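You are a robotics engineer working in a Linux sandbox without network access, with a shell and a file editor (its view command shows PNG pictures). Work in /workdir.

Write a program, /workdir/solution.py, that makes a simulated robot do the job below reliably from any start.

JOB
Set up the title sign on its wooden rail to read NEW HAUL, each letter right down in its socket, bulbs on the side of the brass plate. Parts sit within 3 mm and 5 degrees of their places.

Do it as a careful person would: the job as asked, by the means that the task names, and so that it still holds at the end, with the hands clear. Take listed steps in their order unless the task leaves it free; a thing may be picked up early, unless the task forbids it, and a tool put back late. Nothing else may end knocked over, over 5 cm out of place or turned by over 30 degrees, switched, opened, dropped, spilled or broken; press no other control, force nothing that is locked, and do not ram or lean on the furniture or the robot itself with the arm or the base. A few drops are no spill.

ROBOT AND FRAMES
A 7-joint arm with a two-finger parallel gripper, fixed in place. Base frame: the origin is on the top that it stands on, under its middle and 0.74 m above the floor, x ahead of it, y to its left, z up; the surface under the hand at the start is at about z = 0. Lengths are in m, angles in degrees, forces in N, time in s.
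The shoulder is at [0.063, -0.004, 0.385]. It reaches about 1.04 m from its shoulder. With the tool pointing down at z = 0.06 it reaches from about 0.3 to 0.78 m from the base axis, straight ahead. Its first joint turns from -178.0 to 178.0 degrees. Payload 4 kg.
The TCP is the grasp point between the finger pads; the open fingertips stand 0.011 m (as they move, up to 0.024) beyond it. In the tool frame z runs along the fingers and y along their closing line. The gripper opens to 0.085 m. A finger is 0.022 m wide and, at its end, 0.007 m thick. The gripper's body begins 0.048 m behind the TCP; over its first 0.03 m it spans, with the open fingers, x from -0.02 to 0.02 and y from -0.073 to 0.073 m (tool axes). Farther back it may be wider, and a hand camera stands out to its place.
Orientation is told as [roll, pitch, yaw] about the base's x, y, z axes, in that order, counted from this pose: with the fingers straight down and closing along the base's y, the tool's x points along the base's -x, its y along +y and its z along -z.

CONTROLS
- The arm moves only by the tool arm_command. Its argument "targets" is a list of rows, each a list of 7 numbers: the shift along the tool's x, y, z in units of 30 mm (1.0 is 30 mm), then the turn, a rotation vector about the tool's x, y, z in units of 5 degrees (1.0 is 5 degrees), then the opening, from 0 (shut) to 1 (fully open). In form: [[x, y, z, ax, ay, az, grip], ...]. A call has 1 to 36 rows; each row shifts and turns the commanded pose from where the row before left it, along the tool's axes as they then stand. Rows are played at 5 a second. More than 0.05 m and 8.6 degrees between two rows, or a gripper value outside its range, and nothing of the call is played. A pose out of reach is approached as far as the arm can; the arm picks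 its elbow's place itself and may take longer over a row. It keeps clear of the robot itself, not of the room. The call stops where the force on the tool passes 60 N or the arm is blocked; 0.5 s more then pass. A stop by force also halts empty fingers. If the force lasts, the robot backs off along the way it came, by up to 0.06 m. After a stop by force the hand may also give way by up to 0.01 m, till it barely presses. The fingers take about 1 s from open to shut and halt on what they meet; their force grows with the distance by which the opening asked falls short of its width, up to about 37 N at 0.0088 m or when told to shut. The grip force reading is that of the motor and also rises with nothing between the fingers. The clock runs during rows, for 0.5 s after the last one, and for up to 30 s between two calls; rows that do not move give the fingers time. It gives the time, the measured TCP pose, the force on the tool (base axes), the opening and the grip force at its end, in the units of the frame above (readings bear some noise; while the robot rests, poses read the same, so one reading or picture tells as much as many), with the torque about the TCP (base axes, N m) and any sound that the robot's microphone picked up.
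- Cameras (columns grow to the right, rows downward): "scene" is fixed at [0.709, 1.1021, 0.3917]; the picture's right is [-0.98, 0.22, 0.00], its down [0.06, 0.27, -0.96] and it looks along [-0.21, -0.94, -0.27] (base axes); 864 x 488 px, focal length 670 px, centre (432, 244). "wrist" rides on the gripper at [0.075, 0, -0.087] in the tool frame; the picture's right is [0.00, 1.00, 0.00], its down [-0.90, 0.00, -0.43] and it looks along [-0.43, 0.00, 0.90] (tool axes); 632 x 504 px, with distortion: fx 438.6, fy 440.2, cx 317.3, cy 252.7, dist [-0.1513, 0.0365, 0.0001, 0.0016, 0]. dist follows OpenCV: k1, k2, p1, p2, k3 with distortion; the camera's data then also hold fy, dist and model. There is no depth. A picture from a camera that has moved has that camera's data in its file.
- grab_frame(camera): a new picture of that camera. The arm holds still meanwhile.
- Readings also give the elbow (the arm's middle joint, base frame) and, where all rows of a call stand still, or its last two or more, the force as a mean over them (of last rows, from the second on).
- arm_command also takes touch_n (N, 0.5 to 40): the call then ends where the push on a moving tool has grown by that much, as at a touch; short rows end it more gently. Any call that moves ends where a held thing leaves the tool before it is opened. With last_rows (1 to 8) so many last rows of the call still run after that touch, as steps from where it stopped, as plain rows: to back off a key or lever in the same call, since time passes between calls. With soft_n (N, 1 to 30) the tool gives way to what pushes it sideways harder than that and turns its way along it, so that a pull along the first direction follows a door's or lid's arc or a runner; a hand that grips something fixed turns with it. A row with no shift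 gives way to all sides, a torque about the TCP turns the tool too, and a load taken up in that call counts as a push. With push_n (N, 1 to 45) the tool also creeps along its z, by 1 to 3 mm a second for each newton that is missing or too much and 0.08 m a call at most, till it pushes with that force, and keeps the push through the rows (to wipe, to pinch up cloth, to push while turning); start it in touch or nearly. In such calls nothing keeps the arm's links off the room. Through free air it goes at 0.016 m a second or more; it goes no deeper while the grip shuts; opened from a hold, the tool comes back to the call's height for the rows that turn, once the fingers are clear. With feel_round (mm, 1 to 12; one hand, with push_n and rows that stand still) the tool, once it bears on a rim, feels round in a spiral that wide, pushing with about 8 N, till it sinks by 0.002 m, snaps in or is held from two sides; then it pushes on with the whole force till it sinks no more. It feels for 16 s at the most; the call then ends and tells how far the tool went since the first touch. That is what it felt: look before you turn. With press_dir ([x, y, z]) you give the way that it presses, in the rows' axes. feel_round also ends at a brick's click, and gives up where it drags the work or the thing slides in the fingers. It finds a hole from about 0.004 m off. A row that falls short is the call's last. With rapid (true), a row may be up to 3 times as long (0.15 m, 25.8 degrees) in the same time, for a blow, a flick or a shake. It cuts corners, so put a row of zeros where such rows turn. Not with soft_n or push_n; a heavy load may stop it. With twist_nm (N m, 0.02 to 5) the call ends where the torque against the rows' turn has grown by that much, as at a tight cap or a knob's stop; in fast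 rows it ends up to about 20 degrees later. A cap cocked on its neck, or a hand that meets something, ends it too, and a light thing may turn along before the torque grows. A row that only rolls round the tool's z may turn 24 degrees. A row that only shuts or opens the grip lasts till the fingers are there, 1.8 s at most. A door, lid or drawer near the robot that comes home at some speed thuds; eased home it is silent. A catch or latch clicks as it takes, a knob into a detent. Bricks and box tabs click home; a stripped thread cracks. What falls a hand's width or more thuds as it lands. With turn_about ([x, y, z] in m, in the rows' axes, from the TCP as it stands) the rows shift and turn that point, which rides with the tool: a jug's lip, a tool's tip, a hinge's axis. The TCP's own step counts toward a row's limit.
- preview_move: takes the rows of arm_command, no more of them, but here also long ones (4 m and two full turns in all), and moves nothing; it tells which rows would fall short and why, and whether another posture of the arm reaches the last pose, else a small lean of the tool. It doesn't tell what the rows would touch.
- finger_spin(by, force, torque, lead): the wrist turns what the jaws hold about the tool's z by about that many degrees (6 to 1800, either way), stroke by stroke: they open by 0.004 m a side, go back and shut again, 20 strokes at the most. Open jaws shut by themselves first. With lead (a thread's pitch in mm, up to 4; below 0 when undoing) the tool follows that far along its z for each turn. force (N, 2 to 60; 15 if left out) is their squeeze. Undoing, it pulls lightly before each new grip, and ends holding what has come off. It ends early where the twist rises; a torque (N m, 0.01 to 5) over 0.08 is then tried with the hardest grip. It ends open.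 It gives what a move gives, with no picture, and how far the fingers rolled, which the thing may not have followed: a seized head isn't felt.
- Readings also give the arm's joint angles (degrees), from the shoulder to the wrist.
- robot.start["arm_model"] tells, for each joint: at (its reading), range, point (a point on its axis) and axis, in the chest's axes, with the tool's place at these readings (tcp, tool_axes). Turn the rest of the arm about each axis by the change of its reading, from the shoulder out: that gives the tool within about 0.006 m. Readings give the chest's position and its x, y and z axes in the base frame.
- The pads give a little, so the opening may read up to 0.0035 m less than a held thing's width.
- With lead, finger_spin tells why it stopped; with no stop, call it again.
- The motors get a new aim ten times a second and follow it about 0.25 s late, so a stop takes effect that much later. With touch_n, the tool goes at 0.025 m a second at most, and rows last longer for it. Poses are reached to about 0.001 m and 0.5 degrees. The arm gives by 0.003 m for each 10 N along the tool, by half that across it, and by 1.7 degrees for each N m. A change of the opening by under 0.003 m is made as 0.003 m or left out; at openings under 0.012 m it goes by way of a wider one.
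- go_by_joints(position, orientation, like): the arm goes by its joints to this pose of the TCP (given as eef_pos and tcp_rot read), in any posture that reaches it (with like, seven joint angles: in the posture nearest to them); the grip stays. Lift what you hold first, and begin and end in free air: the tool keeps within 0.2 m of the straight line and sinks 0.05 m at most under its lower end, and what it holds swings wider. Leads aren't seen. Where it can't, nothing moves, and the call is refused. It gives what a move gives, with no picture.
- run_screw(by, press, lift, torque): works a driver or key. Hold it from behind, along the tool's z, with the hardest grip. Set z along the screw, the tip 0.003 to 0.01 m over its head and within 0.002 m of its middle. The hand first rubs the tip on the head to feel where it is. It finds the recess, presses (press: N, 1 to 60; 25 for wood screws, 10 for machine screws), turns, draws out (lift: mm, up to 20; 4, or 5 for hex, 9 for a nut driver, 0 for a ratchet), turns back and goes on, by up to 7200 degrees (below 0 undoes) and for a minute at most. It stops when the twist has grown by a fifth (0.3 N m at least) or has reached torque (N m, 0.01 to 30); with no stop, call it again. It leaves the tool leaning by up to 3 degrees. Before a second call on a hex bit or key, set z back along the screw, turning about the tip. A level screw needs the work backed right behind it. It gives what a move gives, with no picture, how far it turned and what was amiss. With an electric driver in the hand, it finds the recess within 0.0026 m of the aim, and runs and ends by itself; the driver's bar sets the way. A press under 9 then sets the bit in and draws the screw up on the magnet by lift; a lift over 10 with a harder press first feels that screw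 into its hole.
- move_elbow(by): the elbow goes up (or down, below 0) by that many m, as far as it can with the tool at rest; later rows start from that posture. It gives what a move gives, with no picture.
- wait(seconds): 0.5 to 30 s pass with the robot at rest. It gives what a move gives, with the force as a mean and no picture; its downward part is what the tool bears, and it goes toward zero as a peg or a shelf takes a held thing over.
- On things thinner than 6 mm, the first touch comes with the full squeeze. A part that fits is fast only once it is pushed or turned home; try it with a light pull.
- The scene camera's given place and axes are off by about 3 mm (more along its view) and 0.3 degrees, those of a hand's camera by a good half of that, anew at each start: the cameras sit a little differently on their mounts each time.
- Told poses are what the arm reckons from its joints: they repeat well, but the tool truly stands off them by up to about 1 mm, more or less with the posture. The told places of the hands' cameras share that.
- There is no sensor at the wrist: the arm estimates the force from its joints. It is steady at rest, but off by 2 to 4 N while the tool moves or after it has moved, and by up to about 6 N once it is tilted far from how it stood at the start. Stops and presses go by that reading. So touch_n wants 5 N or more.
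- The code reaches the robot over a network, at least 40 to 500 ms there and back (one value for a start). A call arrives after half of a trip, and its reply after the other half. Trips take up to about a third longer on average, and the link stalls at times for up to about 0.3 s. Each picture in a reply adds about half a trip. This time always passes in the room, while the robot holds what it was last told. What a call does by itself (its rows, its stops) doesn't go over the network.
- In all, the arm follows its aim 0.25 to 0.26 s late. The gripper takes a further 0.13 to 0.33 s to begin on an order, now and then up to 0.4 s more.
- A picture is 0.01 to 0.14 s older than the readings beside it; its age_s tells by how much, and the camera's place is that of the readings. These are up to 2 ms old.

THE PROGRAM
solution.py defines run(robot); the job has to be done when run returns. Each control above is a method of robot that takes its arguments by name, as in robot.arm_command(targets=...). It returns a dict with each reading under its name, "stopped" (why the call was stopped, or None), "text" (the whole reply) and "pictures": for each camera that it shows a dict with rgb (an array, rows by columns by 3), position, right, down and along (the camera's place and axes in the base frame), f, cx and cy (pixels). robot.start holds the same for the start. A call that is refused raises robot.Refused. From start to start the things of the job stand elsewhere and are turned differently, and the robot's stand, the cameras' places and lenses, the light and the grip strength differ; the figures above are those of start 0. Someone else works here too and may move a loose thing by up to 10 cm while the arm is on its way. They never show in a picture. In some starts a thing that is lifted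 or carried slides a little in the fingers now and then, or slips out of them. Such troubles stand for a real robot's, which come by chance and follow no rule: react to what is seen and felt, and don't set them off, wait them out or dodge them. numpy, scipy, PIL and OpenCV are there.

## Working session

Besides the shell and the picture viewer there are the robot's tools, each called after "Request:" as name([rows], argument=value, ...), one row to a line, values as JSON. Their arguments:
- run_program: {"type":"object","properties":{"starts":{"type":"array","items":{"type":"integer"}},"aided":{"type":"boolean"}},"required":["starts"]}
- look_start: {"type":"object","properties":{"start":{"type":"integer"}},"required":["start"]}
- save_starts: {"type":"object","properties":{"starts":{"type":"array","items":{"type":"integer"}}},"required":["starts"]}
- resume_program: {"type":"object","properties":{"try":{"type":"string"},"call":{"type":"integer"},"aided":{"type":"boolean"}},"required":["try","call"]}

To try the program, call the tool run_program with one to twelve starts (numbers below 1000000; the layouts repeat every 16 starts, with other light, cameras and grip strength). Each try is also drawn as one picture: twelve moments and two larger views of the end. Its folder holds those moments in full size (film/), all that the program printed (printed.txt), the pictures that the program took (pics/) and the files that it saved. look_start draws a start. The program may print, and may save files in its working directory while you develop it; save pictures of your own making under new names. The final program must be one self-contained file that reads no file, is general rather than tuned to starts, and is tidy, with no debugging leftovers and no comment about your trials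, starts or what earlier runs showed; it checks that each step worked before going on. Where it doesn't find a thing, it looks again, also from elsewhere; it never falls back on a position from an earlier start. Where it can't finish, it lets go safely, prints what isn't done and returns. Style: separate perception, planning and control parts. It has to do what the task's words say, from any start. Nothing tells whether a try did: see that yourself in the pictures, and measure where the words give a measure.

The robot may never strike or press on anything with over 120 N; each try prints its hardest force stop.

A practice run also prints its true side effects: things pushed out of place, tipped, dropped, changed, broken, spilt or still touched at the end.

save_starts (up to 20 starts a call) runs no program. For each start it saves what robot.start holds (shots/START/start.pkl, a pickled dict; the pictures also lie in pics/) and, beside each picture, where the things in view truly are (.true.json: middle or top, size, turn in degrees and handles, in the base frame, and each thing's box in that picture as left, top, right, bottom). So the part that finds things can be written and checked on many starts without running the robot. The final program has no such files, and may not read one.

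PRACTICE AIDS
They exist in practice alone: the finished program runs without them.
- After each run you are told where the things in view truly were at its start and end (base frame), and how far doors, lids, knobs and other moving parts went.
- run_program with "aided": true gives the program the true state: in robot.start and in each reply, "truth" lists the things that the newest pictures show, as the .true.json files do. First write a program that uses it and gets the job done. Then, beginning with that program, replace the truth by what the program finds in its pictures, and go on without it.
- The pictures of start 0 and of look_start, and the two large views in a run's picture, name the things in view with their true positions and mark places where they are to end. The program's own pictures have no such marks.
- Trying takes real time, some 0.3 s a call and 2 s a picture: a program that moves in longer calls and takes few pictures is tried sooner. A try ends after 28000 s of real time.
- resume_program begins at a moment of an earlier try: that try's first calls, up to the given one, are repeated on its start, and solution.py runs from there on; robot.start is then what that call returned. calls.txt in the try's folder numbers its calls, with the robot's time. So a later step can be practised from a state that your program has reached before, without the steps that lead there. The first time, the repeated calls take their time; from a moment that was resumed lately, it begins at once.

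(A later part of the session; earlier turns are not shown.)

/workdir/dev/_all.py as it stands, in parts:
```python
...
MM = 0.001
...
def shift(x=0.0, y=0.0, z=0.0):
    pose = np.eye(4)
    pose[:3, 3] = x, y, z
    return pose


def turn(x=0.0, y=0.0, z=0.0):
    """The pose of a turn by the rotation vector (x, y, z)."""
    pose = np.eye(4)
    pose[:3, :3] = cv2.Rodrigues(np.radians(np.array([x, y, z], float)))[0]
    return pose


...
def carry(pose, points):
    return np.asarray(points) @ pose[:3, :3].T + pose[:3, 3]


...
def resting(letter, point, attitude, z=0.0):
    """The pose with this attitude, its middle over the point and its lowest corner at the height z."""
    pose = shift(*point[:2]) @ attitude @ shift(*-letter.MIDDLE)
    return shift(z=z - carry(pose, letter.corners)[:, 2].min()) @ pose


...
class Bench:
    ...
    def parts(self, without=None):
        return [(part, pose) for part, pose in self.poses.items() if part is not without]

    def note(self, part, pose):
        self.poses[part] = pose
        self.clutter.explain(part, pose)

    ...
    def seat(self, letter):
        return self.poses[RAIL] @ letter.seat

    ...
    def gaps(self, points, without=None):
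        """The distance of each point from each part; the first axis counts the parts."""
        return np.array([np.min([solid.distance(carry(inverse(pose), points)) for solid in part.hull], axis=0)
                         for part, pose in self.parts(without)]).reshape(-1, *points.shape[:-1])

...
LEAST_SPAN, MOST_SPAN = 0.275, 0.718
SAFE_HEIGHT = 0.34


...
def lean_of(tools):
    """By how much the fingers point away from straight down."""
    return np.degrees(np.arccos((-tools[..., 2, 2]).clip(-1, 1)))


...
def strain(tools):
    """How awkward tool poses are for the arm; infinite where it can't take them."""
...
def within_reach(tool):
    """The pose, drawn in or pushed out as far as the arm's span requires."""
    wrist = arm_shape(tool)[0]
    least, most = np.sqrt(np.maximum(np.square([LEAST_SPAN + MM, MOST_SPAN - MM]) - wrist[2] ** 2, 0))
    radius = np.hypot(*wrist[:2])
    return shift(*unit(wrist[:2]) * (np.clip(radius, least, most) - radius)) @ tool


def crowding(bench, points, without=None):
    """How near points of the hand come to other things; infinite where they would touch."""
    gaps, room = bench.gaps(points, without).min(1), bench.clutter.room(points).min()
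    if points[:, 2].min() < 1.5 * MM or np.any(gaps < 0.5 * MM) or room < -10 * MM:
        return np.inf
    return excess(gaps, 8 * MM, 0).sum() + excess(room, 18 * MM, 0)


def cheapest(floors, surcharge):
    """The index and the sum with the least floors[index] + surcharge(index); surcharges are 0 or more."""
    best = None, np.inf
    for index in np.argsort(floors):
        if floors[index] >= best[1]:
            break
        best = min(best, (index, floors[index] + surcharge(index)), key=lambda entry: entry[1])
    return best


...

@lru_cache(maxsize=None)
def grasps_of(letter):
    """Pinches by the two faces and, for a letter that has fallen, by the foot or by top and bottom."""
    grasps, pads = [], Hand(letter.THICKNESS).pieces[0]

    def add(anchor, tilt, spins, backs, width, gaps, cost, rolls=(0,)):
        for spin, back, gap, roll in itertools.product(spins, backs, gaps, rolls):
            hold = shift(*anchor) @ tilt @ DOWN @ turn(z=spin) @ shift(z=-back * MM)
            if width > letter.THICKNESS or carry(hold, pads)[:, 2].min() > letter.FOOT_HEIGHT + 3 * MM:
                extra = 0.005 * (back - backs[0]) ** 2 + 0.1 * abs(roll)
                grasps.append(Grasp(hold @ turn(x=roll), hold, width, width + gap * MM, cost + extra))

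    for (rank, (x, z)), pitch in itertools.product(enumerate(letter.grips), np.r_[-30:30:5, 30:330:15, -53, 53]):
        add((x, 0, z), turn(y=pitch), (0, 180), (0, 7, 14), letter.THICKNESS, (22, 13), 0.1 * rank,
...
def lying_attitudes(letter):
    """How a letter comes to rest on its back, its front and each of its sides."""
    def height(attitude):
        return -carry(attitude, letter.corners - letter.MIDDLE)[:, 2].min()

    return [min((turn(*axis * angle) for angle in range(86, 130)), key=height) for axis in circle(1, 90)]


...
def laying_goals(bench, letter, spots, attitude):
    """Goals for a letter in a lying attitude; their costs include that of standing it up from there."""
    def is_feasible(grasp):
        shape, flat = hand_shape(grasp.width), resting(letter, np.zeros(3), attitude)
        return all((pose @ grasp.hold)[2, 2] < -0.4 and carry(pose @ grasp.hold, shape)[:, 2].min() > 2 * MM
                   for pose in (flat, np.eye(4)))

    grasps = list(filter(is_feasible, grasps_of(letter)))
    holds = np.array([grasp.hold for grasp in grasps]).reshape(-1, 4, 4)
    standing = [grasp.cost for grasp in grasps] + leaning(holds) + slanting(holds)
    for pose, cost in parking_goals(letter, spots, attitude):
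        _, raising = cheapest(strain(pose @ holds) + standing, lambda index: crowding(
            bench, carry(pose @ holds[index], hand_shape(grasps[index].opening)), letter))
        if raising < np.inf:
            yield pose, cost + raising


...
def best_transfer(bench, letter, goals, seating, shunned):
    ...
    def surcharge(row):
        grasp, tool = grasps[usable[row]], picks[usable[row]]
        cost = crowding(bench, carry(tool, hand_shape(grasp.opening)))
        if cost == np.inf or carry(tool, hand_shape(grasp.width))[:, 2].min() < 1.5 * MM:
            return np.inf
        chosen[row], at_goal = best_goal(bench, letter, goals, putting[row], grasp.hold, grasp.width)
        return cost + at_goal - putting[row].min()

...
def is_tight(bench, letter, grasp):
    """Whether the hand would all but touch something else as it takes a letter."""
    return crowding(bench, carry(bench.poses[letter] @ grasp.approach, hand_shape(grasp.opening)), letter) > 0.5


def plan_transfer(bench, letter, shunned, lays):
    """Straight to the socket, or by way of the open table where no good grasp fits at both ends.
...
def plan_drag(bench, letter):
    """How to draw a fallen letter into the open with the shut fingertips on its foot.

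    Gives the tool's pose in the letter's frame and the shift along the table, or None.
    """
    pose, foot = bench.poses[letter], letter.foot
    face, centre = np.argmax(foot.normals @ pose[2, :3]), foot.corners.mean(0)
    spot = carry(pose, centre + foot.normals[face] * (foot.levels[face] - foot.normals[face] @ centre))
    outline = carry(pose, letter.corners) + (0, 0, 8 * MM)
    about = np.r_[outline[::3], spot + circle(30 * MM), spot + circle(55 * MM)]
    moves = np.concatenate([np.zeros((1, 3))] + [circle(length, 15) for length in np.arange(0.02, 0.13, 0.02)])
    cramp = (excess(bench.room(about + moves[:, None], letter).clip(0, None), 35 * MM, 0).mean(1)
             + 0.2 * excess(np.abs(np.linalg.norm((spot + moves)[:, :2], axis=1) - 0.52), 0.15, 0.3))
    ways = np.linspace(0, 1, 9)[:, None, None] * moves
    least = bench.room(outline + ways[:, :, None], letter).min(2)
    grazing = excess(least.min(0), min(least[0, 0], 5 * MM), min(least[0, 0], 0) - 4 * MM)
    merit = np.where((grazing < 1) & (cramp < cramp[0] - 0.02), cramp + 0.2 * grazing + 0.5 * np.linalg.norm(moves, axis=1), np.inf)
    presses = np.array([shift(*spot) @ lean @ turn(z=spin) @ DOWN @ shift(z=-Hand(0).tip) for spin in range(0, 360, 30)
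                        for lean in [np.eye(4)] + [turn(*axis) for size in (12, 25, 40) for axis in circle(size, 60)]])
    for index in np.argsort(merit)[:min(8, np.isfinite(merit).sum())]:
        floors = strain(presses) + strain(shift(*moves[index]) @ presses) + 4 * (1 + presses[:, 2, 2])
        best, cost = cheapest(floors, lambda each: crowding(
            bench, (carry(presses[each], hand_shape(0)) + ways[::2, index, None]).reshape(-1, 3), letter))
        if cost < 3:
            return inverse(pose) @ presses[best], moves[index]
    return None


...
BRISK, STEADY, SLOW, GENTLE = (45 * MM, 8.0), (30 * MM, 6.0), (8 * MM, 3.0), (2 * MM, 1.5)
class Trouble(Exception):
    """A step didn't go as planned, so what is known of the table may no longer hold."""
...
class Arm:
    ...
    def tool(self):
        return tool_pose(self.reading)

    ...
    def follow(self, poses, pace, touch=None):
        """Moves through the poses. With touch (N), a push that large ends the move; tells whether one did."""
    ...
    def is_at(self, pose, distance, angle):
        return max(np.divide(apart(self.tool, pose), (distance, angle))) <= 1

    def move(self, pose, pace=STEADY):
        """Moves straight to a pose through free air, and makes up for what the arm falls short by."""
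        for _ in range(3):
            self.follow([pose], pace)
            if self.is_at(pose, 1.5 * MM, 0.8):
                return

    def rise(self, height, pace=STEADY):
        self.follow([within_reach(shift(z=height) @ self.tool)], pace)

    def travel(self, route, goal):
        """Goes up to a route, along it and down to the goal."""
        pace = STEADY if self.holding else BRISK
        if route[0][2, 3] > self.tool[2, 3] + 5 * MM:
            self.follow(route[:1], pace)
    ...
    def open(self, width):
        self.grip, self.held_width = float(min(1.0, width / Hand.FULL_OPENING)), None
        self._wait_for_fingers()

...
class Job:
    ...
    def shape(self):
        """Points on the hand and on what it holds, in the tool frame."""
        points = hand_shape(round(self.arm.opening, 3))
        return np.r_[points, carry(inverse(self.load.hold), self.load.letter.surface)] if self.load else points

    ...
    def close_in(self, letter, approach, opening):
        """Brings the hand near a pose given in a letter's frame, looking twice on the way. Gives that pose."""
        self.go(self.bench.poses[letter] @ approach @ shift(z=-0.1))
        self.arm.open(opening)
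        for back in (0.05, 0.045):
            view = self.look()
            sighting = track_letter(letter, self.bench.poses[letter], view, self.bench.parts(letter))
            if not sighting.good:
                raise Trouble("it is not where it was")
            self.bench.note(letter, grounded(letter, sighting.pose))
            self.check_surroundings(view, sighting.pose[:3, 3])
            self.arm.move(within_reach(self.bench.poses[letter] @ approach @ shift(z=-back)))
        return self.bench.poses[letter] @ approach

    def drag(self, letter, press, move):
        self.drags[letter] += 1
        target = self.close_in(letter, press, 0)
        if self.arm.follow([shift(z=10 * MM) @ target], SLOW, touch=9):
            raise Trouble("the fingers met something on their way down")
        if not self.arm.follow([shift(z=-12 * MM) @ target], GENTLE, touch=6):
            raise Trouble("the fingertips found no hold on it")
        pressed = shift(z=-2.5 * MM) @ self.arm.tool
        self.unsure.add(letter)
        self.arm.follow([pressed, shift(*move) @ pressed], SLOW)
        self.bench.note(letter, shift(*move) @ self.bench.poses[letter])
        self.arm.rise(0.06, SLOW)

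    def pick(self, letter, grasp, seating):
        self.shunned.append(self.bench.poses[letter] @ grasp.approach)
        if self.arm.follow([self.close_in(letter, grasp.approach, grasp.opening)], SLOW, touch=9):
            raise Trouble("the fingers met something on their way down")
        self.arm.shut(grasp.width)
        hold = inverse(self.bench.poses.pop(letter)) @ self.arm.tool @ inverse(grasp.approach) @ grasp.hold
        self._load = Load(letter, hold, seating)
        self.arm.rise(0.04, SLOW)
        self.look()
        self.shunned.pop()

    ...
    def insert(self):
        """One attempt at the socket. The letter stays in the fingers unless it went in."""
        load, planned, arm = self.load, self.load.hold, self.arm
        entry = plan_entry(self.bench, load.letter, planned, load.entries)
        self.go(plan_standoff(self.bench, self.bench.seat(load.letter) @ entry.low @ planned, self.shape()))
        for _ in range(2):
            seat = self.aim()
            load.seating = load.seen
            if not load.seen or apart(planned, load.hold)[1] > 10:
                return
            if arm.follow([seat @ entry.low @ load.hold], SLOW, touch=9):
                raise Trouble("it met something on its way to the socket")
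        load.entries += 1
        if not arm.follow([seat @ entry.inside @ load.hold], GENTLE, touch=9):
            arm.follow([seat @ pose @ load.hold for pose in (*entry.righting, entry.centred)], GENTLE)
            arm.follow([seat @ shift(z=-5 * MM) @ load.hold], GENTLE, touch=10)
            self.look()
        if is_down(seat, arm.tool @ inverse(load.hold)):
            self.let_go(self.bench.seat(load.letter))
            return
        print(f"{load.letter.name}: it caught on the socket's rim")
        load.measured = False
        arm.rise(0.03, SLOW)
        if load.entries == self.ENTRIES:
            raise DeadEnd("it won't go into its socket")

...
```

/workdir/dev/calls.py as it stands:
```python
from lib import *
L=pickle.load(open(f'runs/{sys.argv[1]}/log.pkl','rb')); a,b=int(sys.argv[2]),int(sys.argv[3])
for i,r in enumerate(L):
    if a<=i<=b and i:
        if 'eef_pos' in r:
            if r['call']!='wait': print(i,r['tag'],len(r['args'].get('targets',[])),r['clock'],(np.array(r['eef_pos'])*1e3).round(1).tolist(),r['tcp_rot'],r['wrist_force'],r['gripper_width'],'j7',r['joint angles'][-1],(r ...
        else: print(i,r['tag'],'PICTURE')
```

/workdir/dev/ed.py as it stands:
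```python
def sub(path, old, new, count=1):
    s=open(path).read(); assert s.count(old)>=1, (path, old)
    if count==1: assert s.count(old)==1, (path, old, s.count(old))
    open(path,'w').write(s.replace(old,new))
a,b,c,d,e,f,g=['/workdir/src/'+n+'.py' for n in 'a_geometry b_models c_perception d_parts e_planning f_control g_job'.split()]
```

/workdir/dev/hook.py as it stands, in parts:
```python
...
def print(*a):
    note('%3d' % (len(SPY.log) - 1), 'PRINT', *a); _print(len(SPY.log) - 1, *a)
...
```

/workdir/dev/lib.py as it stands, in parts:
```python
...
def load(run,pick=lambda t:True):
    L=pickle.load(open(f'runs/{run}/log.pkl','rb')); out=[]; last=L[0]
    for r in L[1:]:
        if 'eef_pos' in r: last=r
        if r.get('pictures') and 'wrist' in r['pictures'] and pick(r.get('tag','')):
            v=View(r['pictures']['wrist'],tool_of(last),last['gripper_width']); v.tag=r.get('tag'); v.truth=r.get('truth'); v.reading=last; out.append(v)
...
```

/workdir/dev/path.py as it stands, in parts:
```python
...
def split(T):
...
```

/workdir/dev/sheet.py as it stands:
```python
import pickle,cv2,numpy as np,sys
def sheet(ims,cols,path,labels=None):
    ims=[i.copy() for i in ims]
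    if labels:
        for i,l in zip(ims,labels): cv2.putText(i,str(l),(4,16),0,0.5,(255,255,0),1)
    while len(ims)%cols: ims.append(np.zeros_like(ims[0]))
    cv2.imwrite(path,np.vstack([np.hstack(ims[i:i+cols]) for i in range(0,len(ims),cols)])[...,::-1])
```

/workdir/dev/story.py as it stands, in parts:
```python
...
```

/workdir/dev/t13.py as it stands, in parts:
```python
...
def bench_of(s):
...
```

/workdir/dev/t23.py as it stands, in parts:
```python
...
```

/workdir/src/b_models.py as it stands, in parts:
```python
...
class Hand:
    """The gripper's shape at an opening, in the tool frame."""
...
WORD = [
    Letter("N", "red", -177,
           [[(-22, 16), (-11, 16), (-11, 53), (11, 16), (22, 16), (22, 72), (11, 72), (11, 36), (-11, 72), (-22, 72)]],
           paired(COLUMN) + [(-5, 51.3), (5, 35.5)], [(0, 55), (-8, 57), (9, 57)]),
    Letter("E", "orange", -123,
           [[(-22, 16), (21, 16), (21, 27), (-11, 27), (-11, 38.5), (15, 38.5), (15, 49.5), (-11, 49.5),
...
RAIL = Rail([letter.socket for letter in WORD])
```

Request:
run_program(starts=[48,41,50,51,52,53,54,55])

```text
start 48: the program ran to its end; ended at 704 s after 362 calls; force stops 0; side effects: none; picture: runs/020_start48/film.png
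truly, at the start (base frame, m): sign rail middle [0.644, 0.265, 0.015], turned -138.0 degrees; red sign letter middle [0.364, 0.189, 0.036], turned 31.0 degrees; orange sign letter middle [0.563, 0.314, 0.036], turned -138.0 degrees; yellow sign letter middle [0.712, 0.215, 0.036], turned -107.0 degrees; green sign letter middle [0.557, 0.036, 0.036], turned -41.0 degrees; teal sign letter middle [0.777, 0.273, 0.036], turned 34.0 degrees; blue sign letter middle [0.541, 0.424, 0.036], turned -29.0 degrees; purple sign letter middle [0.506, 0.351, 0.036], turned 114.0 degrees; light switch rocker middle [0.626, -0.343, 0.403], turned to 7.0 degrees (shut -7.0, open 7.0); microphone body middle [0.414, -0.053, 0.046], turned -135.0 degrees; microphone leaflet middle [0.48, -0.31, 0.133], turned -135.0 degrees; shock mount middle [0.382, 0.071, 0.022], turned -135.0 degrees; microphone base middle [0.292, -0.123, 0.016], turned -135.0 degrees; microphone stem middle [0.301, 0.032, 0.023], turned -135.0 degrees; grey sign letter middle [0.658, 0.12, 0.036], turned -130.0 degrees; pop filter post middle [0.219, -0.233, 0.071], turned -135.0 degrees
truly, at the end (base frame, m): sign rail middle [0.644, 0.265, 0.015], turned -138.0 degrees; red sign letter middle [0.774, 0.385, 0.054], turned -138.0 degrees; orange sign letter middle [0.735, 0.348, 0.054], turned -138.0 degrees; yellow sign letter middle [0.695, 0.312, 0.054], turned -138.0 degrees; green sign letter middle [0.633, 0.255, 0.054], turned -138.0 degrees; teal sign letter middle [0.593, 0.219, 0.054], turned -138.0 degrees; blue sign letter middle [0.553, 0.183, 0.054], turned -138.0 degrees; purple sign letter middle [0.513, 0.146, 0.054], turned -138.0 degrees; pink sign letter middle [0.484, 0.23, 0.036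], turned -120.0 degrees; grey sign letter middle [0.658, 0.12, 0.036], turned -130.0 degrees; shock mount middle [0.382, 0.071, 0.022], turned -135.0 degrees; microphone stem middle [0.301, 0.032, 0.023], turned -135.0 degrees; microphone body middle [0.414, -0.053, 0.046], turned -135.0 degrees; sign leaflet middle [0.838, 0.073, 0.133], turned -130.0 degrees
truly, parts that move: light switch rocker turns from -7 (shut) to 7 (open) degrees: 7 at the start, 7 to 7 on the way, 7 at the end
28 N: it slipped out of the fingers
362 The sign reads NEW HAUL.
calls 363 clock 704.2 cpu 143

start 41: the program ran to its end; ended at 889 s after 400 calls; force stops 0; side effects: none; picture: runs/020_start41/film.png
truly, at the start (base frame, m): sign rail middle [0.596, 0.182, 0.015], turned -136.0 degrees; red sign letter middle [0.359, 0.182, 0.036], turned 134.0 degrees; orange sign letter middle [0.454, 0.338, 0.036], turned 84.0 degrees; yellow sign letter middle [0.687, 0.14, 0.036], turned 114.0 degrees; green sign letter middle [0.441, -0.059, 0.036], turned 2.0 degrees; teal sign letter middle [0.803, 0.229, 0.036], turned 66.0 degrees; blue sign letter middle [0.618, 0.354, 0.036], turned 171.0 degrees; purple sign letter middle [0.561, 0.334, 0.036], turned -49.0 degrees; pink sign letter middle [0.449, 0.194, 0.036], turned -120.0 degrees; grey sign letter middle [0.622, 0.085, 0.036], turned -130.0 degrees; shock mount middle [0.346, 0.035, 0.022], turned -135.0 degrees; microphone body middle [0.378, -0.088, 0.046], turned -135.0 degrees; microphone stem middle [0.265, -0.004, 0.023], turned -135.0 degrees; sign leaflet middle [0.829, 0.038, 0.133], turned -133.0 degrees; microphone capsule middle [0.194, -0.046, 0.009], turned -135.0 degrees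; microphone base middle [0.257, -0.158, 0.016], turned -135.0 degrees
truly, at the end (base frame, m): sign rail middle [0.595, 0.182, 0.015], turned -136.0 degrees; red sign letter middle [0.723, 0.305, 0.054], turned -137.0 degrees; orange sign letter middle [0.684, 0.267, 0.054], turned -136.0 degrees; yellow sign letter middle [0.645, 0.23, 0.054], turned -136.0 degrees; green sign letter middle [0.584, 0.173, 0.054], turned -136.0 degrees; teal sign letter middle [0.545, 0.135, 0.054], turned -136.0 degrees; blue sign letter middle [0.506, 0.097, 0.054], turned -136.0 degrees; purple sign letter middle [0.467, 0.06, 0.054], turned -136.0 degrees; pink sign letter middle [0.449, 0.194, 0.036], turned -120.0 degrees; grey sign letter middle [0.622, 0.085, 0.036], turned -130.0 degrees; shock mount middle [0.346, 0.035, 0.022], turned -135.0 degrees; microphone stem middle [0.265, -0.004, 0.023], turned -135.0 degrees; microphone body middle [0.378, -0.088, 0.046], turned -135.0 degrees; microphone capsule middle [0.194, -0.046, 0.009], turned -135.0 degrees
124 W: it slipped out of the fingers
195 W: it slipped out of the fingers
400 The sign reads NEW HAUL.
calls 401 clock 888.5 cpu 166

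start 50: the program ran to its end; ended at 425 s after 239 calls; force stops 0; side effects: none; picture: runs/020_start50/film.png
truly, at the start (base frame, m): sign rail middle [0.528, 0.097, 0.015], turned -136.0 degrees; red sign letter middle [0.288, 0.011, 0.036], turned 23.0 degrees; orange sign letter middle [0.442, 0.253, 0.036], turned -92.0 degrees; yellow sign letter middle [0.582, 0.004, 0.036], turned 157.0 degrees; green sign letter middle [0.445, -0.14, 0.036], turned -125.0 degrees; teal sign letter middle [0.694, 0.147, 0.036], turned -152.0 degrees; blue sign letter middle [0.519, 0.315, 0.036], turned -75.0 degrees; purple sign letter middle [0.345, 0.178, 0.036], turned -73.0 degrees; sign leaflet middle [0.678, -0.112, 0.133], turned -135.0 degrees; grey sign letter middle [0.516, -0.021, 0.036], turned -130.0 degrees; pink sign letter middle [0.343, 0.088, 0.036], turned -120.0 degrees; microphone body middle [0.272, -0.194, 0.046], turned -135.0 degrees; shock mount middle [0.24, -0.071, 0.022], turned -135.0 degrees
truly, at the end (base frame, m): sign rail middle [0.527, 0.096, 0.015], turned -136.0 degrees; red sign letter middle [0.654, 0.219, 0.054], turned -136.0 degrees; orange sign letter middle [0.615, 0.182, 0.054], turned -136.0 degrees; yellow sign letter middle [0.576, 0.144, 0.054], turned -136.0 degrees; green sign letter middle [0.517, 0.085, 0.054], turned -135.0 degrees; teal sign letter middle [0.478, 0.048, 0.054], turned -136.0 degrees; blue sign letter middle [0.439, 0.01, 0.054], turned -136.0 degrees; purple sign letter middle [0.4, -0.028, 0.054], turned -136.0 degrees; pink sign letter middle [0.343, 0.088, 0.036], turned -120.0 degrees; grey sign letter middle [0.516, -0.021, 0.036], turned -130.0 degrees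; shock mount middle [0.24, -0.071, 0.022], turned -135.0 degrees; microphone stem middle [0.159, -0.11, 0.023], turned -135.0 degrees; microphone body middle [0.272, -0.194, 0.046], turned -135.0 degrees; sign leaflet middle [0.678, -0.112, 0.133], turned -135.0 degrees
truly, parts that move: light switch rocker turns from -7 (shut) to 7 (open) degrees: 7 at the start, 7 to 7 on the way, 7 at the end
239 The sign reads NEW HAUL.
calls 240 clock 424.5 cpu 75

start 51: the program ran to its end; ended at 472 s after 241 calls; force stops 0; side effects: none; picture: runs/020_start51/film.png
truly, at the start (base frame, m): sign rail middle [0.493, 0.129, 0.015], turned -136.0 degrees; red sign letter middle [0.276, 0.124, 0.036], turned 24.0 degrees; orange sign letter middle [0.416, 0.256, 0.036], turned 6.0 degrees; yellow sign letter middle [0.536, 0.064, 0.036], turned -132.0 degrees; green sign letter middle [0.404, -0.109, 0.036], turned 19.0 degrees; teal sign letter middle [0.648, 0.085, 0.036], turned 12.0 degrees; blue sign letter middle [0.512, 0.358, 0.036], turned -71.0 degrees; purple sign letter middle [0.481, 0.233, 0.036], turned -161.0 degrees; sign leaflet middle [0.683, -0.088, 0.133], turned -133.0 degrees; grey sign letter middle [0.516, -0.021, 0.036], turned -130.0 degrees; light switch rocker middle [0.485, -0.485, 0.403], turned to 7.0 degrees (shut -7.0, open 7.0); microphone body middle [0.272, -0.195, 0.046], turned -135.0 degrees; pink sign letter middle [0.343, 0.088, 0.036], turned -120.0 degrees; shock mount middle [0.24, -0.071, 0.022], turned -135.0 degrees; microphone leaflet middle [0.338, -0.452, 0.133], turned -135.0 degrees
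truly, at the end (base frame, m): sign rail middle [0.493, 0.128, 0.015], turned -136.0 degrees; red sign letter middle [0.62, 0.251, 0.054], turned -136.0 degrees; orange sign letter middle [0.582, 0.213, 0.054], turned -136.0 degrees; yellow sign letter middle [0.543, 0.176, 0.054], turned -136.0 degrees; green sign letter middle [0.482, 0.117, 0.054], turned -136.0 degrees; teal sign letter middle [0.444, 0.08, 0.054], turned -136.0 degrees; blue sign letter middle [0.405, 0.042, 0.054], turned -136.0 degrees; purple sign letter middle [0.366, 0.005, 0.054], turned -137.0 degrees; pink sign letter middle [0.343, 0.088, 0.036], turned -120.0 degrees; grey sign letter middle [0.516, -0.021, 0.036], turned -130.0 degrees; shock mount middle [0.24, -0.071, 0.022], turned -135.0 degrees; microphone stem middle [0.159, -0.11, 0.023], turned -135.0 degrees; microphone body middle [0.272, -0.195, 0.046], turned -135.0 degrees
truly, parts that move: light switch rocker turns from -7 (shut) to 7 (open) degrees: 7 at the start, 7 to 7 on the way, 7 at the end
241 The sign reads NEW HAUL.
calls 242 clock 472.2 cpu 74

start 52: the program ran to its end; ended at 1458 s after 648 calls; force stops 0; side effects: none; picture: runs/020_start52/film.png
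truly, at the start (base frame, m): sign rail middle [0.516, 0.12, 0.015], turned -135.0 degrees; red sign letter middle [0.283, 0.219, 0.036], turned 70.0 degrees; orange sign letter middle [0.42, 0.248, 0.036], turned 150.0 degrees; yellow sign letter middle [0.603, 0.086, 0.036], turned 109.0 degrees; green sign letter middle [0.493, -0.035, 0.036], turned -147.0 degrees; teal sign letter middle [0.672, 0.135, 0.036], turned 168.0 degrees; blue sign letter middle [0.544, 0.275, 0.036], turned -134.0 degrees; purple sign letter middle [0.476, 0.201, 0.036], turned 143.0 degrees; pink sign letter middle [0.378, 0.124, 0.036], turned -120.0 degrees; grey sign letter middle [0.552, 0.014, 0.036], turned -130.0 degrees; shock mount middle [0.276, -0.035, 0.022], turned -135.0 degrees
truly, at the end (base frame, m): sign rail middle [0.515, 0.12, 0.015], turned -135.0 degrees; red sign letter middle [0.64, 0.246, 0.054], turned -135.0 degrees; orange sign letter middle [0.601, 0.207, 0.054], turned -135.0 degrees; yellow sign letter middle [0.564, 0.169, 0.054], turned -135.0 degrees; green sign letter middle [0.504, 0.11, 0.054], turned -135.0 degrees; teal sign letter middle [0.467, 0.071, 0.054], turned -135.0 degrees; blue sign letter middle [0.428, 0.033, 0.054], turned -135.0 degrees; purple sign letter middle [0.391, -0.005, 0.054], turned -134.0 degrees; pink sign letter middle [0.378, 0.124, 0.036], turned -120.0 degrees; shock mount middle [0.276, -0.035, 0.022], turned -135.0 degrees; grey sign letter middle [0.552, 0.014, 0.036], turned -130.0 degrees; microphone stem middle [0.194, -0.074, 0.023], turned -135.0 degrees; microphone body middle [0.308, -0.159, 0.046], turned -135.0 degrees; microphone capsule middle [0.124, -0.117, 0.009], turned -135.0 degrees
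truly, parts that move: light switch rocker turns from -7 (shut) to 7 (open) degrees: 7 at the start, 7 to 7 on the way, 7 at the end
123 E: it slipped out of the fingers
151 E: it is not where it was
355 A: it slipped out of the fingers
418 A: stopped in row 1: the arm was blocked (hand on something outside); the commanded pose is now the measured one
648 The sign reads NEW HAUL.
calls 649 clock 1457.5 cpu 303

start 53: the program ran to its end; ended at 490 s after 237 calls; force stops 0; side effects: none; picture: runs/020_start53/film.png
truly, at the start (base frame, m): sign rail middle [0.543, 0.148, 0.015], turned -138.0 degrees; red sign letter middle [0.29, 0.202, 0.036], turned -95.0 degrees; orange sign letter middle [0.469, 0.237, 0.036], turned -20.0 degrees; yellow sign letter middle [0.683, 0.151, 0.036], turned 73.0 degrees; green sign letter middle [0.532, -0.039, 0.036], turned -130.0 degrees; teal sign letter middle [0.762, 0.231, 0.036], turned 53.0 degrees; blue sign letter middle [0.585, 0.417, 0.036], turned -75.0 degrees; purple sign letter middle [0.461, 0.348, 0.036], turned 144.0 degrees; pink sign letter middle [0.414, 0.159, 0.036], turned -120.0 degrees; grey sign letter middle [0.587, 0.049, 0.036], turned -130.0 degrees; sign leaflet middle [0.749, -0.042, 0.133], turned -135.0 degrees; shock mount middle [0.311, 0.0, 0.022], turned -135.0 degrees; microphone body middle [0.343, -0.124, 0.046], turned -135.0 degrees
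truly, at the end (base frame, m): sign rail middle [0.542, 0.148, 0.015], turned -138.0 degrees; red sign letter middle [0.674, 0.266, 0.054], turned -138.0 degrees; orange sign letter middle [0.634, 0.23, 0.054], turned -138.0 degrees; yellow sign letter middle [0.594, 0.194, 0.054], turned -138.0 degrees; green sign letter middle [0.531, 0.138, 0.054], turned -138.0 degrees; teal sign letter middle [0.492, 0.101, 0.054], turned -138.0 degrees; blue sign letter middle [0.451, 0.066, 0.054], turned -138.0 degrees; purple sign letter middle [0.411, 0.03, 0.054], turned -138.0 degrees; pink sign letter middle [0.414, 0.159, 0.036], turned -120.0 degrees; shock mount middle [0.311, 0.0, 0.022], turned -135.0 degrees; grey sign letter middle [0.587, 0.049, 0.036], turned -130.0 degrees; microphone stem middle [0.23, -0.039, 0.023], turned -135.0 degrees; microphone body middle [0.343, -0.124, 0.046], turned -135.0 degrees; microphone capsule middle [0.159, -0.081, 0.009], turned -135.0 degrees
237 The sign reads NEW HAUL.
calls 238 clock 490.0 cpu 80

start 54: the program ran to its end; ended at 497 s after 259 calls; force stops 0; side effects: none; picture: runs/020_start54/film.png
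truly, at the start (base frame, m): sign rail middle [0.503, 0.115, 0.015], turned -138.0 degrees; red sign letter middle [0.246, 0.137, 0.036], turned -98.0 degrees; orange sign letter middle [0.495, 0.328, 0.036], turned -102.0 degrees; yellow sign letter middle [0.692, 0.113, 0.036], turned -3.0 degrees; green sign letter middle [0.5, -0.028, 0.036], turned -6.0 degrees; teal sign letter middle [0.743, 0.231, 0.036], turned 54.0 degrees; blue sign letter middle [0.613, 0.416, 0.036], turned 7.0 degrees; purple sign letter middle [0.453, 0.222, 0.036], turned -81.0 degrees; pink sign letter middle [0.378, 0.124, 0.036], turned -120.0 degrees; grey sign letter middle [0.552, 0.014, 0.036], turned -130.0 degrees; shock mount middle [0.276, -0.035, 0.022], turned -135.0 degrees
truly, at the end (base frame, m): sign rail middle [0.503, 0.115, 0.015], turned -138.0 degrees; red sign letter middle [0.636, 0.232, 0.054], turned -138.0 degrees; orange sign letter middle [0.595, 0.197, 0.054], turned -138.0 degrees; yellow sign letter middle [0.554, 0.161, 0.054], turned -138.0 degrees; green sign letter middle [0.491, 0.105, 0.054], turned -138.0 degrees; teal sign letter middle [0.451, 0.069, 0.054], turned -138.0 degrees; blue sign letter middle [0.411, 0.033, 0.054], turned -139.0 degrees; purple sign letter middle [0.37, -0.003, 0.054], turned -138.0 degrees; pink sign letter middle [0.378, 0.124, 0.036], turned -120.0 degrees; shock mount middle [0.276, -0.035, 0.022], turned -135.0 degrees; grey sign letter middle [0.552, 0.014, 0.036], turned -130.0 degrees; microphone stem middle [0.194, -0.074, 0.023], turned -135.0 degrees; microphone body middle [0.308, -0.159, 0.046], turned -135.0 degrees; microphone capsule middle [0.124, -0.117, 0.009], turned -135.0 degrees
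164 A: it caught on the socket's rim
259 The sign reads NEW HAUL.
calls 260 clock 496.7 cpu 78

start 55: the program ran to its end; ended at 536 s after 244 calls; force stops 0; side effects: none; picture: runs/020_start55/film.png
truly, at the start (base frame, m): sign rail middle [0.622, 0.226, 0.015], turned -135.0 degrees; red sign letter middle [0.374, 0.215, 0.036], turned -158.0 degrees; orange sign letter middle [0.539, 0.383, 0.036], turned 15.0 degrees; yellow sign letter middle [0.729, 0.182, 0.036], turned -72.0 degrees; green sign letter middle [0.558, 0.004, 0.036], turned 145.0 degrees; teal sign letter middle [0.783, 0.248, 0.036], turned 153.0 degrees; blue sign letter middle [0.588, 0.456, 0.036], turned -132.0 degrees; purple sign letter middle [0.47, 0.331, 0.036], turned 123.0 degrees
truly, at the end (base frame, m): sign rail middle [0.622, 0.225, 0.015], turned -135.0 degrees; red sign letter middle [0.747, 0.35, 0.054], turned -135.0 degrees; orange sign letter middle [0.709, 0.312, 0.054], turned -135.0 degrees; yellow sign letter middle [0.67, 0.274, 0.054], turned -135.0 degrees; green sign letter middle [0.611, 0.214, 0.054], turned -135.0 degrees; teal sign letter middle [0.573, 0.176, 0.054], turned -135.0 degrees; blue sign letter middle [0.535, 0.138, 0.054], turned -135.0 degrees; purple sign letter middle [0.496, 0.1, 0.054], turned -135.0 degrees; pink sign letter middle [0.484, 0.23, 0.036], turned -120.0 degrees; shock mount middle [0.382, 0.071, 0.022], turned -135.0 degrees; grey sign letter middle [0.658, 0.12, 0.036], turned -130.0 degrees; microphone stem middle [0.301, 0.032, 0.023], turned -135.0 degrees; microphone body middle [0.414, -0.053, 0.046], turned -135.0 degrees; sign leaflet middle [0.82, 0.038, 0.133], turned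 -135.0 degrees; microphone capsule middle [0.23, -0.011, 0.009], turned -135.0 degrees
244 The sign reads NEW HAUL.
calls 245 clock 535.5 cpu 83
```

```bash
cd /workdir && python dev/story.py 020_start52; python dev/calls.py 020_start52 398 432; awk '$1>=395 && $1<=420' runs/020_start52/notes.txt | grep -v "find_standing\|find_at_socket" | cut -c1-170; echo; awk '$1>=135 && $1<=180' runs/020_start54/notes.txt | grep -v "find_standing\|find_at_socket" | cut -c1-170
```

```text
10 N park c1.1 o68 >stand h28(0.96,0.71,6mm,5d) 
32 N seat c0.0 o40 F(0.98,0.94,z0.1) 
72 E seat c0.1 o40 h85(0.93,0.48,31mm,37d) h92(0.90,0.43,32mm,35d) >stand 
104 E seat c0.0 o40 !123 it slipped out of the  F(0.98,0.96,z13.3) 
143 E park c2.5 o61 !151 it is not where it was F(0.97,0.70,z12.6) 
171 E park c2.5 o68 F(0.98,0.86,z13.2) 
193 E park c2.0 o68 >lay h210(0.98,0.67,1mm,0d) F(0.97,0.88,z13.1) 
225 E park c1.3 o68 >stand h244(0.91,0.68,0mm,1d) 
248 E seat c0.0 o40 
277 W seat c0.0 o40 t282(1.00,1.00,5mm,0d) 
308 H seat c0.0 o40 
338 A seat c0.1 o40 !355 it slipped out of the  F(0.99,0.90,z26.8) 
375 A park c3.5 o42 >lay F(0.94,0.87,z28.7) 
409 A park c2.2 o40 !418 stopped in row 1: the  F(0.93,0.89,z28.6) 
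441 A park c2.7 o42 h455(0.98,0.87,8mm,17d) >lay F(0.94,0.90,z27.5) 
474 A park c1.5 o40 h488(0.99,0.63,11mm,7d) >stand h493(1.00,0.68,6mm,4d) 
497 A seat c0.3 o40 h515(1.00,0.83,7mm,2d) 
526 U seat c0.4 o40 
555 L seat c0.6 o40 h570(0.99,0.76,13mm,8d) F(0.97,0.90,z22.0) 
609 N seat c0.0 o40 h626(0.95,0.87,7mm,2d) !648 sign reads NEW HAUL.
398 park/let_go/rise 8 935.0 [449.9, 398.0, 91.6] [0.9, 28.6, 149.3] [-1.0, 0.9, -0.8] 0.0359 j7 -103.0 
399 search PICTURE
400 search/go 1 936.6 [450.2, 397.7, 101.4] [0.9, 28.6, 149.4] [-0.9, 0.5, 0.3] 0.0359 j7 -102.5 
401 search/go 14 940.2 [491.3, 284.3, 206.0] [0.2, -9.6, 97.2] [-0.9, 0.7, 0.2] 0.0359 j7 -96.8 
403 search PICTURE
404 search/go 22 947.2 [546.6, 438.5, 205.6] [0.0, -9.4, -137.8] [-0.3, -0.7, 1.2] 0.0359 j7 -2.7 
406 search PICTURE
407 search/go 22 954.1 [387.4, 399.5, 207.3] [0.0, -9.6, -12.8] [-0.8, 0.8, 0.2] 0.0359 j7 79.5 
409 search PICTURE
410 pick/go 32 976.8 [537.9, 335.0, 131.6] [-5.4, -45.0, 158.0] [-0.9, 0.8, 1.9] 0.0359 j7 -42.8 
411 pick/go 1 977.7 [544.1, 333.6, 132.6] [-0.1, -46.6, 150.0] [-0.9, -0.3, 0.9] 0.0359 j7 -48.9 
412 pick/go/move 1 978.9 [543.2, 333.0, 97.2] [-0.1, -46.7, 149.5] [-0.9, 0.2, -0.1] 0.0359 j7 -47.7 
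413 pick/open 3 980.4 [543.3, 333.0, 97.2] [-0.1, -46.7, 149.5] [-0.6, 0.3, 0.4] 0.04 j7 -47.7 
415 pick PICTURE
416 pick/move 2 983.8 [534.5, 354.4, 79.7] [-0.2, -41.5, 149.7] [-2.2, -0.9, 25.9] 0.04 j7 -47.3 
417 pick/move 1 984.7 [534.6, 356.4, 79.5] [-1.1, -41.6, 150.9] [-0.1, 2.2, 34.8] 0.04 j7 -46.6 
418 pick/move 1 986.2 [539.9, 360.1, 78.9] [-1.3, -40.3, 151.7] [-0.4, 0.2, 2.7] 0.04 j7 -46.9 stopped in row 1: the arm was blocked (hand on something outside); the
419 survey/go 1 987.3 [538.6, 360.1, 117.4] [-1.5, -41.9, 151.8] [-0.1, -0.4, 1.3] 0.04 j7 -48.2 
420 survey/go 13 990.8 [508.4, 84.4, 405.7] [0.6, 3.2, 78.2] [-1.1, 0.3, 1.0] 0.04 j7 -107.4 
421 survey/go/move 1 991.8 [506.9, 86.1, 406.3] [0.7, 3.3, 78.4] [-0.8, -0.2, 1.6] 0.04 j7 -107.6 
422 survey/go/move 1 992.7 [506.1, 87.4, 406.1] [0.2, 3.3, 78.3] [-0.3, 0.2, 1.0] 0.04 j7 -108.1 
424 survey PICTURE
425 survey/go 21 999.7 [637.3, 249.0, 406.7] [0.0, 3.2, -156.4] [-0.9, -0.1, 0.0] 0.04 j7 -1.6 
427 survey PICTURE
428 survey/go 21 1006.5 [428.4, 264.2, 407.2] [0.2, 3.4, -31.6] [-0.5, 0.1, 1.5] 0.04 j7 101.5 
430 survey PICTURE
431 search PICTURE
432 search/go 9 1014.9 [395.5, 397.2, 202.7] [0.0, -9.4, -13.8] [-0.1, 0.6, 1.7] 0.04 j7 83.1 
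409 find_fallen A ov 0.94 sup 0.87 shown 2.1 bulbs 1 lead 6 at [450.5 396.5 28.7 127.2 -34.5 94.4]
409 refit_rail sup 0.88 moved [-2.0 0.6 -0.0 0.0 0.0 0.2]
409 is_down NO [-218.6 -242.1 10.9 -68.9 -89.2 -51.0]
409 best_transfer A goals 1 cost inf
409 best_transfer A goals 72 cost 2.15
409 best_transfer A goals 272 cost 2.47
409 plan_transfer A seat False cost 2.2 hold [15.1 0.0 -43.5 -90.0 -0.0 155.9] roll 0 open 40
415 track_letter A ov 0.94 sup 0.94 shown 0.7 bulbs 0 lead 0 at [452.0 394.2 27.2 127.3 -33.8 94.4] moved [0.3 1.3 2.5 0.2 0.0 -0.4]
418 PRINT A: stopped in row 1: the arm was blocked (hand on something outside); the commanded pose is now the measured one

136 find_fallen A ov 0.98 sup 0.93 shown 1.8 bulbs 1 lead 10 at [744.0 230.6 -1.6 -0.6 0.0 54.3]
136 refit_rail sup 0.78 moved [-0.0 0.6 -0.3 -0.0 0.0 -0.1]
136 is_down NO [-323.4 71.0 -19.4 0.4 0.8 -167.2]
136 best_transfer A goals 1 cost 0.23
136 plan_transfer A seat True cost 0.2 hold [0.0 0.0 -55.0 -0.0 5.0 0.0] roll 0 open 40
140 track_letter A ov 1.00 sup 0.93 shown 0.5 bulbs 0 lead 0 at [742.2 230.9 -0.9 -0.0 -0.0 54.3] moved [-0.8 1.7 -0.9 -0.1 -0.0 -0.0]
143 track_letter A ov 1.00 sup 0.92 shown 0.6 bulbs 0 lead 0 at [742.1 230.5 -2.2 -0.0 -0.1 54.1] moved [-0.4 -0.1 -2.2 -0.1 -0.1 -0.2]
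149 find_held A ov 0.98 sup 0.94 moved [-0.2 1.0 -2.1 -0.2 -0.1 0.2]
149 plan_put A seat
155 find_held A ov 1.00 sup 0.84 moved [-1.2 -0.7 -2.2 -0.0 -1.4 -0.0]
155 refit_rail sup 0.69 moved [0.5 0.2 -0.9 0.1 0.0 -0.2]
158 find_held A ov 1.00 sup 0.92 moved [0.1 -0.1 0.1 -0.0 0.0 -0.0]
158 refit_rail sup 0.78 moved [0.2 -0.6 -1.5 0.0 -0.0 0.2]
164 find_held A ov 0.99 sup 0.89 moved [4.4 -0.2 2.5 -0.0 -6.2 -0.0]
164 is_down NO [4.7 -0.3 9.2 -0.2 -6.3 0.0]
164 PRINT A: it caught on the socket's rim
165 plan_put A seat
171 find_held A ov 1.00 sup 0.91 moved [-0.4 0.3 -0.8 -0.0 -0.4 -0.0]
171 refit_rail sup 0.74 moved [0.1 0.4 -1.8 0.2 -0.0 -0.2]
174 find_held A ov 1.00 sup 0.91 moved [0.1 0.1 -0.1 0.0 -0.0 0.0]
174 refit_rail sup 0.80 moved [0.2 -0.1 -1.5 0.1 -0.0 0.1]
180 find_held A ov 0.99 sup 0.94 moved [-0.2 -0.2 0.4 -0.0 -0.1 -0.0]
180 is_down yes [-0.4 -0.3 -1.1 -0.1 -0.3 -0.0]
```

```bash
cd /workdir/dev && python - <<'E'
from ed import *
sub(e,"""def cheapest(floors, surcharge):""","""def way_in(tool, opening):
    \"\"\"The points that the hand sweeps as it comes to a pose along its own axis.\"\"\"
    backs = np.linspace(0, RUN_UP, 6 if lean_of(tool) > 12 else 1)
    return (carry(tool, hand_shape(opening)) - np.outer(backs, tool[:3, 2])[:, None]).reshape(-1, 3)


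def cheapest(floors, surcharge):""")
sub(e,"SAFE_HEIGHT = 0.34\n","SAFE_HEIGHT, RUN_UP = 0.34, 0.1\n")
sub(e,"""@lru_cache(maxsize=None)
def hand_shape(opening):
    return Hand(min(opening, Hand.FULL_OPENING)).surface


""","")
sub(e,"""def crowding(bench, points, without=None):
    \"\"\"How near points of the hand come to other things; infinite where they would touch.\"\"\"
    gaps, room = bench.gaps(points, without).min(1), bench.clutter.room(points).min()
    if points[:, 2].min() < 1.5 * MM or np.any(gaps < 0.5 * MM) or room < -10 * MM:
        return np.inf
""","""@lru_cache(maxsize=None)
def hand_shape(opening):
    return Hand(min(opening, Hand.FULL_OPENING)).surface


def crowding(bench, points, without=None):
    \"\"\"How near points of the hand come to other things; infinite where they would touch.\"\"\"
    if points[:, 2].min() < 1.5 * MM:
        return np.inf
    gaps, room = bench.gaps(points[points[:, 2] < 0.14], without).min(1, initial=np.inf), bench.clutter.room(points).min()
    if np.any(gaps < 0.5 * MM) or room < -10 * MM:
        return np.inf
""")
sub(e,"""        cost = crowding(bench, carry(tool, hand_shape(grasp.opening)))
        if cost == np.inf or carry(tool, hand_shape(grasp.width))[:, 2].min() < 1.5 * MM:
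            return np.inf
""","""        if carry(tool, hand_shape(grasp.width))[:, 2].min() < 1.5 * MM:
            return np.inf
        cost = crowding(bench, way_in(tool, grasp.opening))
        if cost == np.inf:
            return cost
""")
sub(e,"""        _, raising = cheapest(strain(pose @ holds) + standing, lambda index: crowding(
            bench, carry(pose @ holds[index], hand_shape(grasps[index].opening)), letter))
""","""        _, raising = cheapest(strain(pose @ holds) + standing,
                              lambda index: crowding(bench, way_in(pose @ holds[index], grasps[index].opening), letter))
""")
sub(e,"""crowding(bench, carry(bench.poses[letter] @ grasp.approach, hand_shape(grasp.opening)), letter) > 0.5""","""crowding(bench, way_in(bench.poses[letter] @ grasp.approach, grasp.opening), letter) > 0.5""")
sub(e,"""        best, cost = cheapest(floors, lambda each: crowding(
            bench, (carry(presses[each], hand_shape(0)) + ways[::2, index, None]).reshape(-1, 3), letter))
""","""        best, cost = cheapest(floors, lambda each: crowding(bench, np.concatenate(
            [way_in(presses[each], 0), *carry(presses[each], hand_shape(0)) + ways[2::2, index, None]]), letter))
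""")
sub(d,"""for part, pose in self.parts(without)]).reshape(-1, *points.shape[:-1])""","""for part, pose in self.parts(without)]).reshape(len(self.parts(without)), *points.shape[:-1])""")
sub(f,"""            self.follow([pose], pace)
            if self.is_at(pose, 1.5 * MM, 0.8):
                return
""","""            self.follow([pose], pace)
            if np.linalg.norm(self.reading["wrist_force"]) > 14:
                raise Trouble("the hand met something")
            if self.is_at(pose, 1.5 * MM, 0.8):
                return

    def creep(self, pose):
        \"\"\"Moves straight to a pose near other things, ready to stop at the lightest touch.\"\"\"
        if self.follow([pose], SLOW, touch=9):
            raise Trouble("the hand met something")
""")
sub(g,"""approach @ shift(z=-0.1))""","""approach @ shift(z=-RUN_UP))""")
sub(g,"""            self.arm.move(within_reach(self.bench.poses[letter] @ approach @ shift(z=-back)))""","""            self.arm.creep(within_reach(self.bench.poses[letter] @ approach @ shift(z=-back)))""")
sub(g,"""        if self.arm.follow([shift(z=10 * MM) @ target], SLOW, touch=9):
            raise Trouble("the fingers met something on their way down")
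""","""        self.arm.creep(shift(z=10 * MM) @ target)
""")
sub(g,"""        if self.arm.follow([self.close_in(letter, grasp.approach, grasp.opening)], SLOW, touch=9):
            raise Trouble("the fingers met something on their way down")
""","""        self.arm.creep(self.close_in(letter, grasp.approach, grasp.opening))
""")
sub(g,"""            if arm.follow([seat @ entry.low @ load.hold], SLOW, touch=9):
                raise Trouble("it met something on its way to the socket")
""","""            arm.creep(seat @ entry.low @ load.hold)
""")
E
cd ..; python - <<'E'
import sys; sys.path.insert(0,'dev')
from lib import *
import glob
# forces at the end of free moves, and accuracy of the final approach
F=[]
for p in sorted(glob.glob('runs/0[12][089]_start*/log.pkl')):
    L=pickle.load(open(p,'rb'))
    for i,r in enumerate(L[1:],1):
        if 'eef_pos' in r and ('move' in r['tag'] or 'go' in r['tag'].split('/')): F.append((np.linalg.norm(r['wrist_force']),p[5:16],i,r['tag']))
F.sort(reverse=True); print(len(F)); [print('%.1f'%f[0],*f[1:]) for f in F[:12]]
E
python dev/t23.py >/dev/null; for s in 1 4; do (sleep $s; OMP_NUM_THREADS=1 timeout 500 python dev/t24.py $s > /tmp/t24_$s.txt 2>&1) & done; wait; cat /tmp/t24_[14].txt
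```

```text
3007
34.9 020_start52 417 pick/move
26.0 020_start52 416 pick/move
5.4 018_start39 498 park/go
5.4 019_start46 12 pick/go/move
5.1 018_start39 507 search/go
5.0 019_start46 205 insert/go
4.9 019_start48 642 pick/move
4.7 019_start48 441 search/go
4.6 018_start37 74 pick/go
4.6 019_start48 638 pick/go
4.5 019_start49 237 insert/go
4.5 018_start39 499 park/go/move
0 A 2 at [38. 77.] r0.69  drag60 lay!(w48,3.0) stand(w48,1.1) seat(w18,0.0) 20s
0 A 0 at [-151.  -73.] r0.82  drag80 lay(w48,2.1) stand(w48,1.2) seat(w18,0.0) 18s
1 L 1 at [-93.  58.] r0.68  drag60 lay(w18,4.8) stand(w18,3.9) seat(w18,0.5) 12s
1 N 0 at [-200.   87.] r0.79  drag40 lay(w48,2.1) stand(w48,1.1) seat(w18,0.0) 30s
8 W 2 at [-196.   77.] r0.77  NONE 16s
8 L 3 at [ 9. 60.] r0.58  drag100 lay(w24,2.6) stand(w24,1.5) seat(w18,0.5) 15s
9 L 3 at [-23.  74.] r0.68  drag20 lay(w24,3.0) stand(w24,1.5) seat(w18,0.3) 14s
9 L 0 at [ 26. -77.] r0.57  drag80 lay(w48,2.0) stand(w48,1.2) seat(w18,0.3) 13s
0 U 3 at [16. 71.] r0.71  drag40 lay(w24,1.7) stand(w18,0.6) seat(w18,0.1) 18s
0 L 0 at [213. -44.] r0.48  drag100 lay(w48,1.9) stand(w48,1.0) seat(w18,0.3) 12s
0 N 2 at [148.  83.] r0.60  drag80 lay(w48,2.0) stand(w48,1.2) seat(w18,1.5) 27s
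1 A 0 at [-134.  -77.] r0.67  drag80 lay(w48,2.1) stand(w48,1.5) seat(w18,0.0) 20s
8 L 1 at [-143.  -68.] r0.67  drag40 lay(w18,5.3) stand(w18,3.2) seat(w18,0.5) 13s
9 A 1 at [-122.   67.] r0.76  drag40 lay(w18,2.9) stand(w18,1.1) seat(w18,0.0) 19s
```

```bash
cd /workdir && cat > dev/t25.py <<'E'
from lib import *
from t13 import bench_of
import cProfile,pstats
b=bench_of(1); l=WORD[2]
for m in WORD[:2]: b.note(m,b.seat(m))
b.note(l,resting(l,carry(b.poses[RAIL],(.05,-.17,0)),turn(z=50)@lying_attitudes(l)[0]))
print(len(hand_shape(.04)),len(grasps_of(l)))
pr=cProfile.Profile(); pr.enable(); t=plan_transfer(b,l,[],0); pr.disable(); print(t.cost)
pstats.Stats(pr).sort_stats('cumtime').print_stats(16)
E
OMP_NUM_THREADS=1 python dev/t25.py | cut -c1-140 | tail -24
```

```text
         2328179 function calls (2328069 primitive calls) in 13.946 seconds

   Ordered by: cumulative time
   List reduced from 194 to 16 due to restriction <16>

   ncalls  tottime  percall  cumtime  percall filename:lineno(function)
        1    0.000    0.000   13.946   13.946 /workdir/dev/_all.py:1354(plan_transfer)
        3    0.000    0.000   13.111    4.370 {built-in method builtins.next}
        4    0.000    0.000   13.111    3.278 /workdir/dev/_all.py:1280(goal_sets)
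      170    0.013    0.000   13.030    0.077 /workdir/dev/_all.py:1263(laying_goals)
  393/291    0.016    0.000   12.999    0.045 /workdir/dev/_all.py:1083(cheapest)
     5897    0.213    0.000   12.526    0.002 /workdir/dev/_all.py:1067(crowding)
     4763    0.024    0.000   12.240    0.003 /workdir/dev/_all.py:1275(<lambda>)
     5178    0.137    0.000   10.716    0.002 /workdir/dev/_all.py:993(gaps)
    67578    1.779    0.000    8.406    0.000 /workdir/dev/_all.py:103(distance)
   156640    6.847    0.000    6.847    0.000 {method 'reduce' of 'numpy.ufunc' objects}
    67608    0.035    0.000    6.627    0.000 {method 'max' of 'numpy.ndarray' objects}
    99949    1.515    0.000    1.529    0.000 /workdir/dev/_all.py:45(carry)
     5178    0.125    0.000    1.506    0.000 /workdir/dev/_all.py:940(room)
     5178    0.907    0.000    0.907    0.000 {built-in method scipy.ndimage._nd_image.geometric_transform}
```

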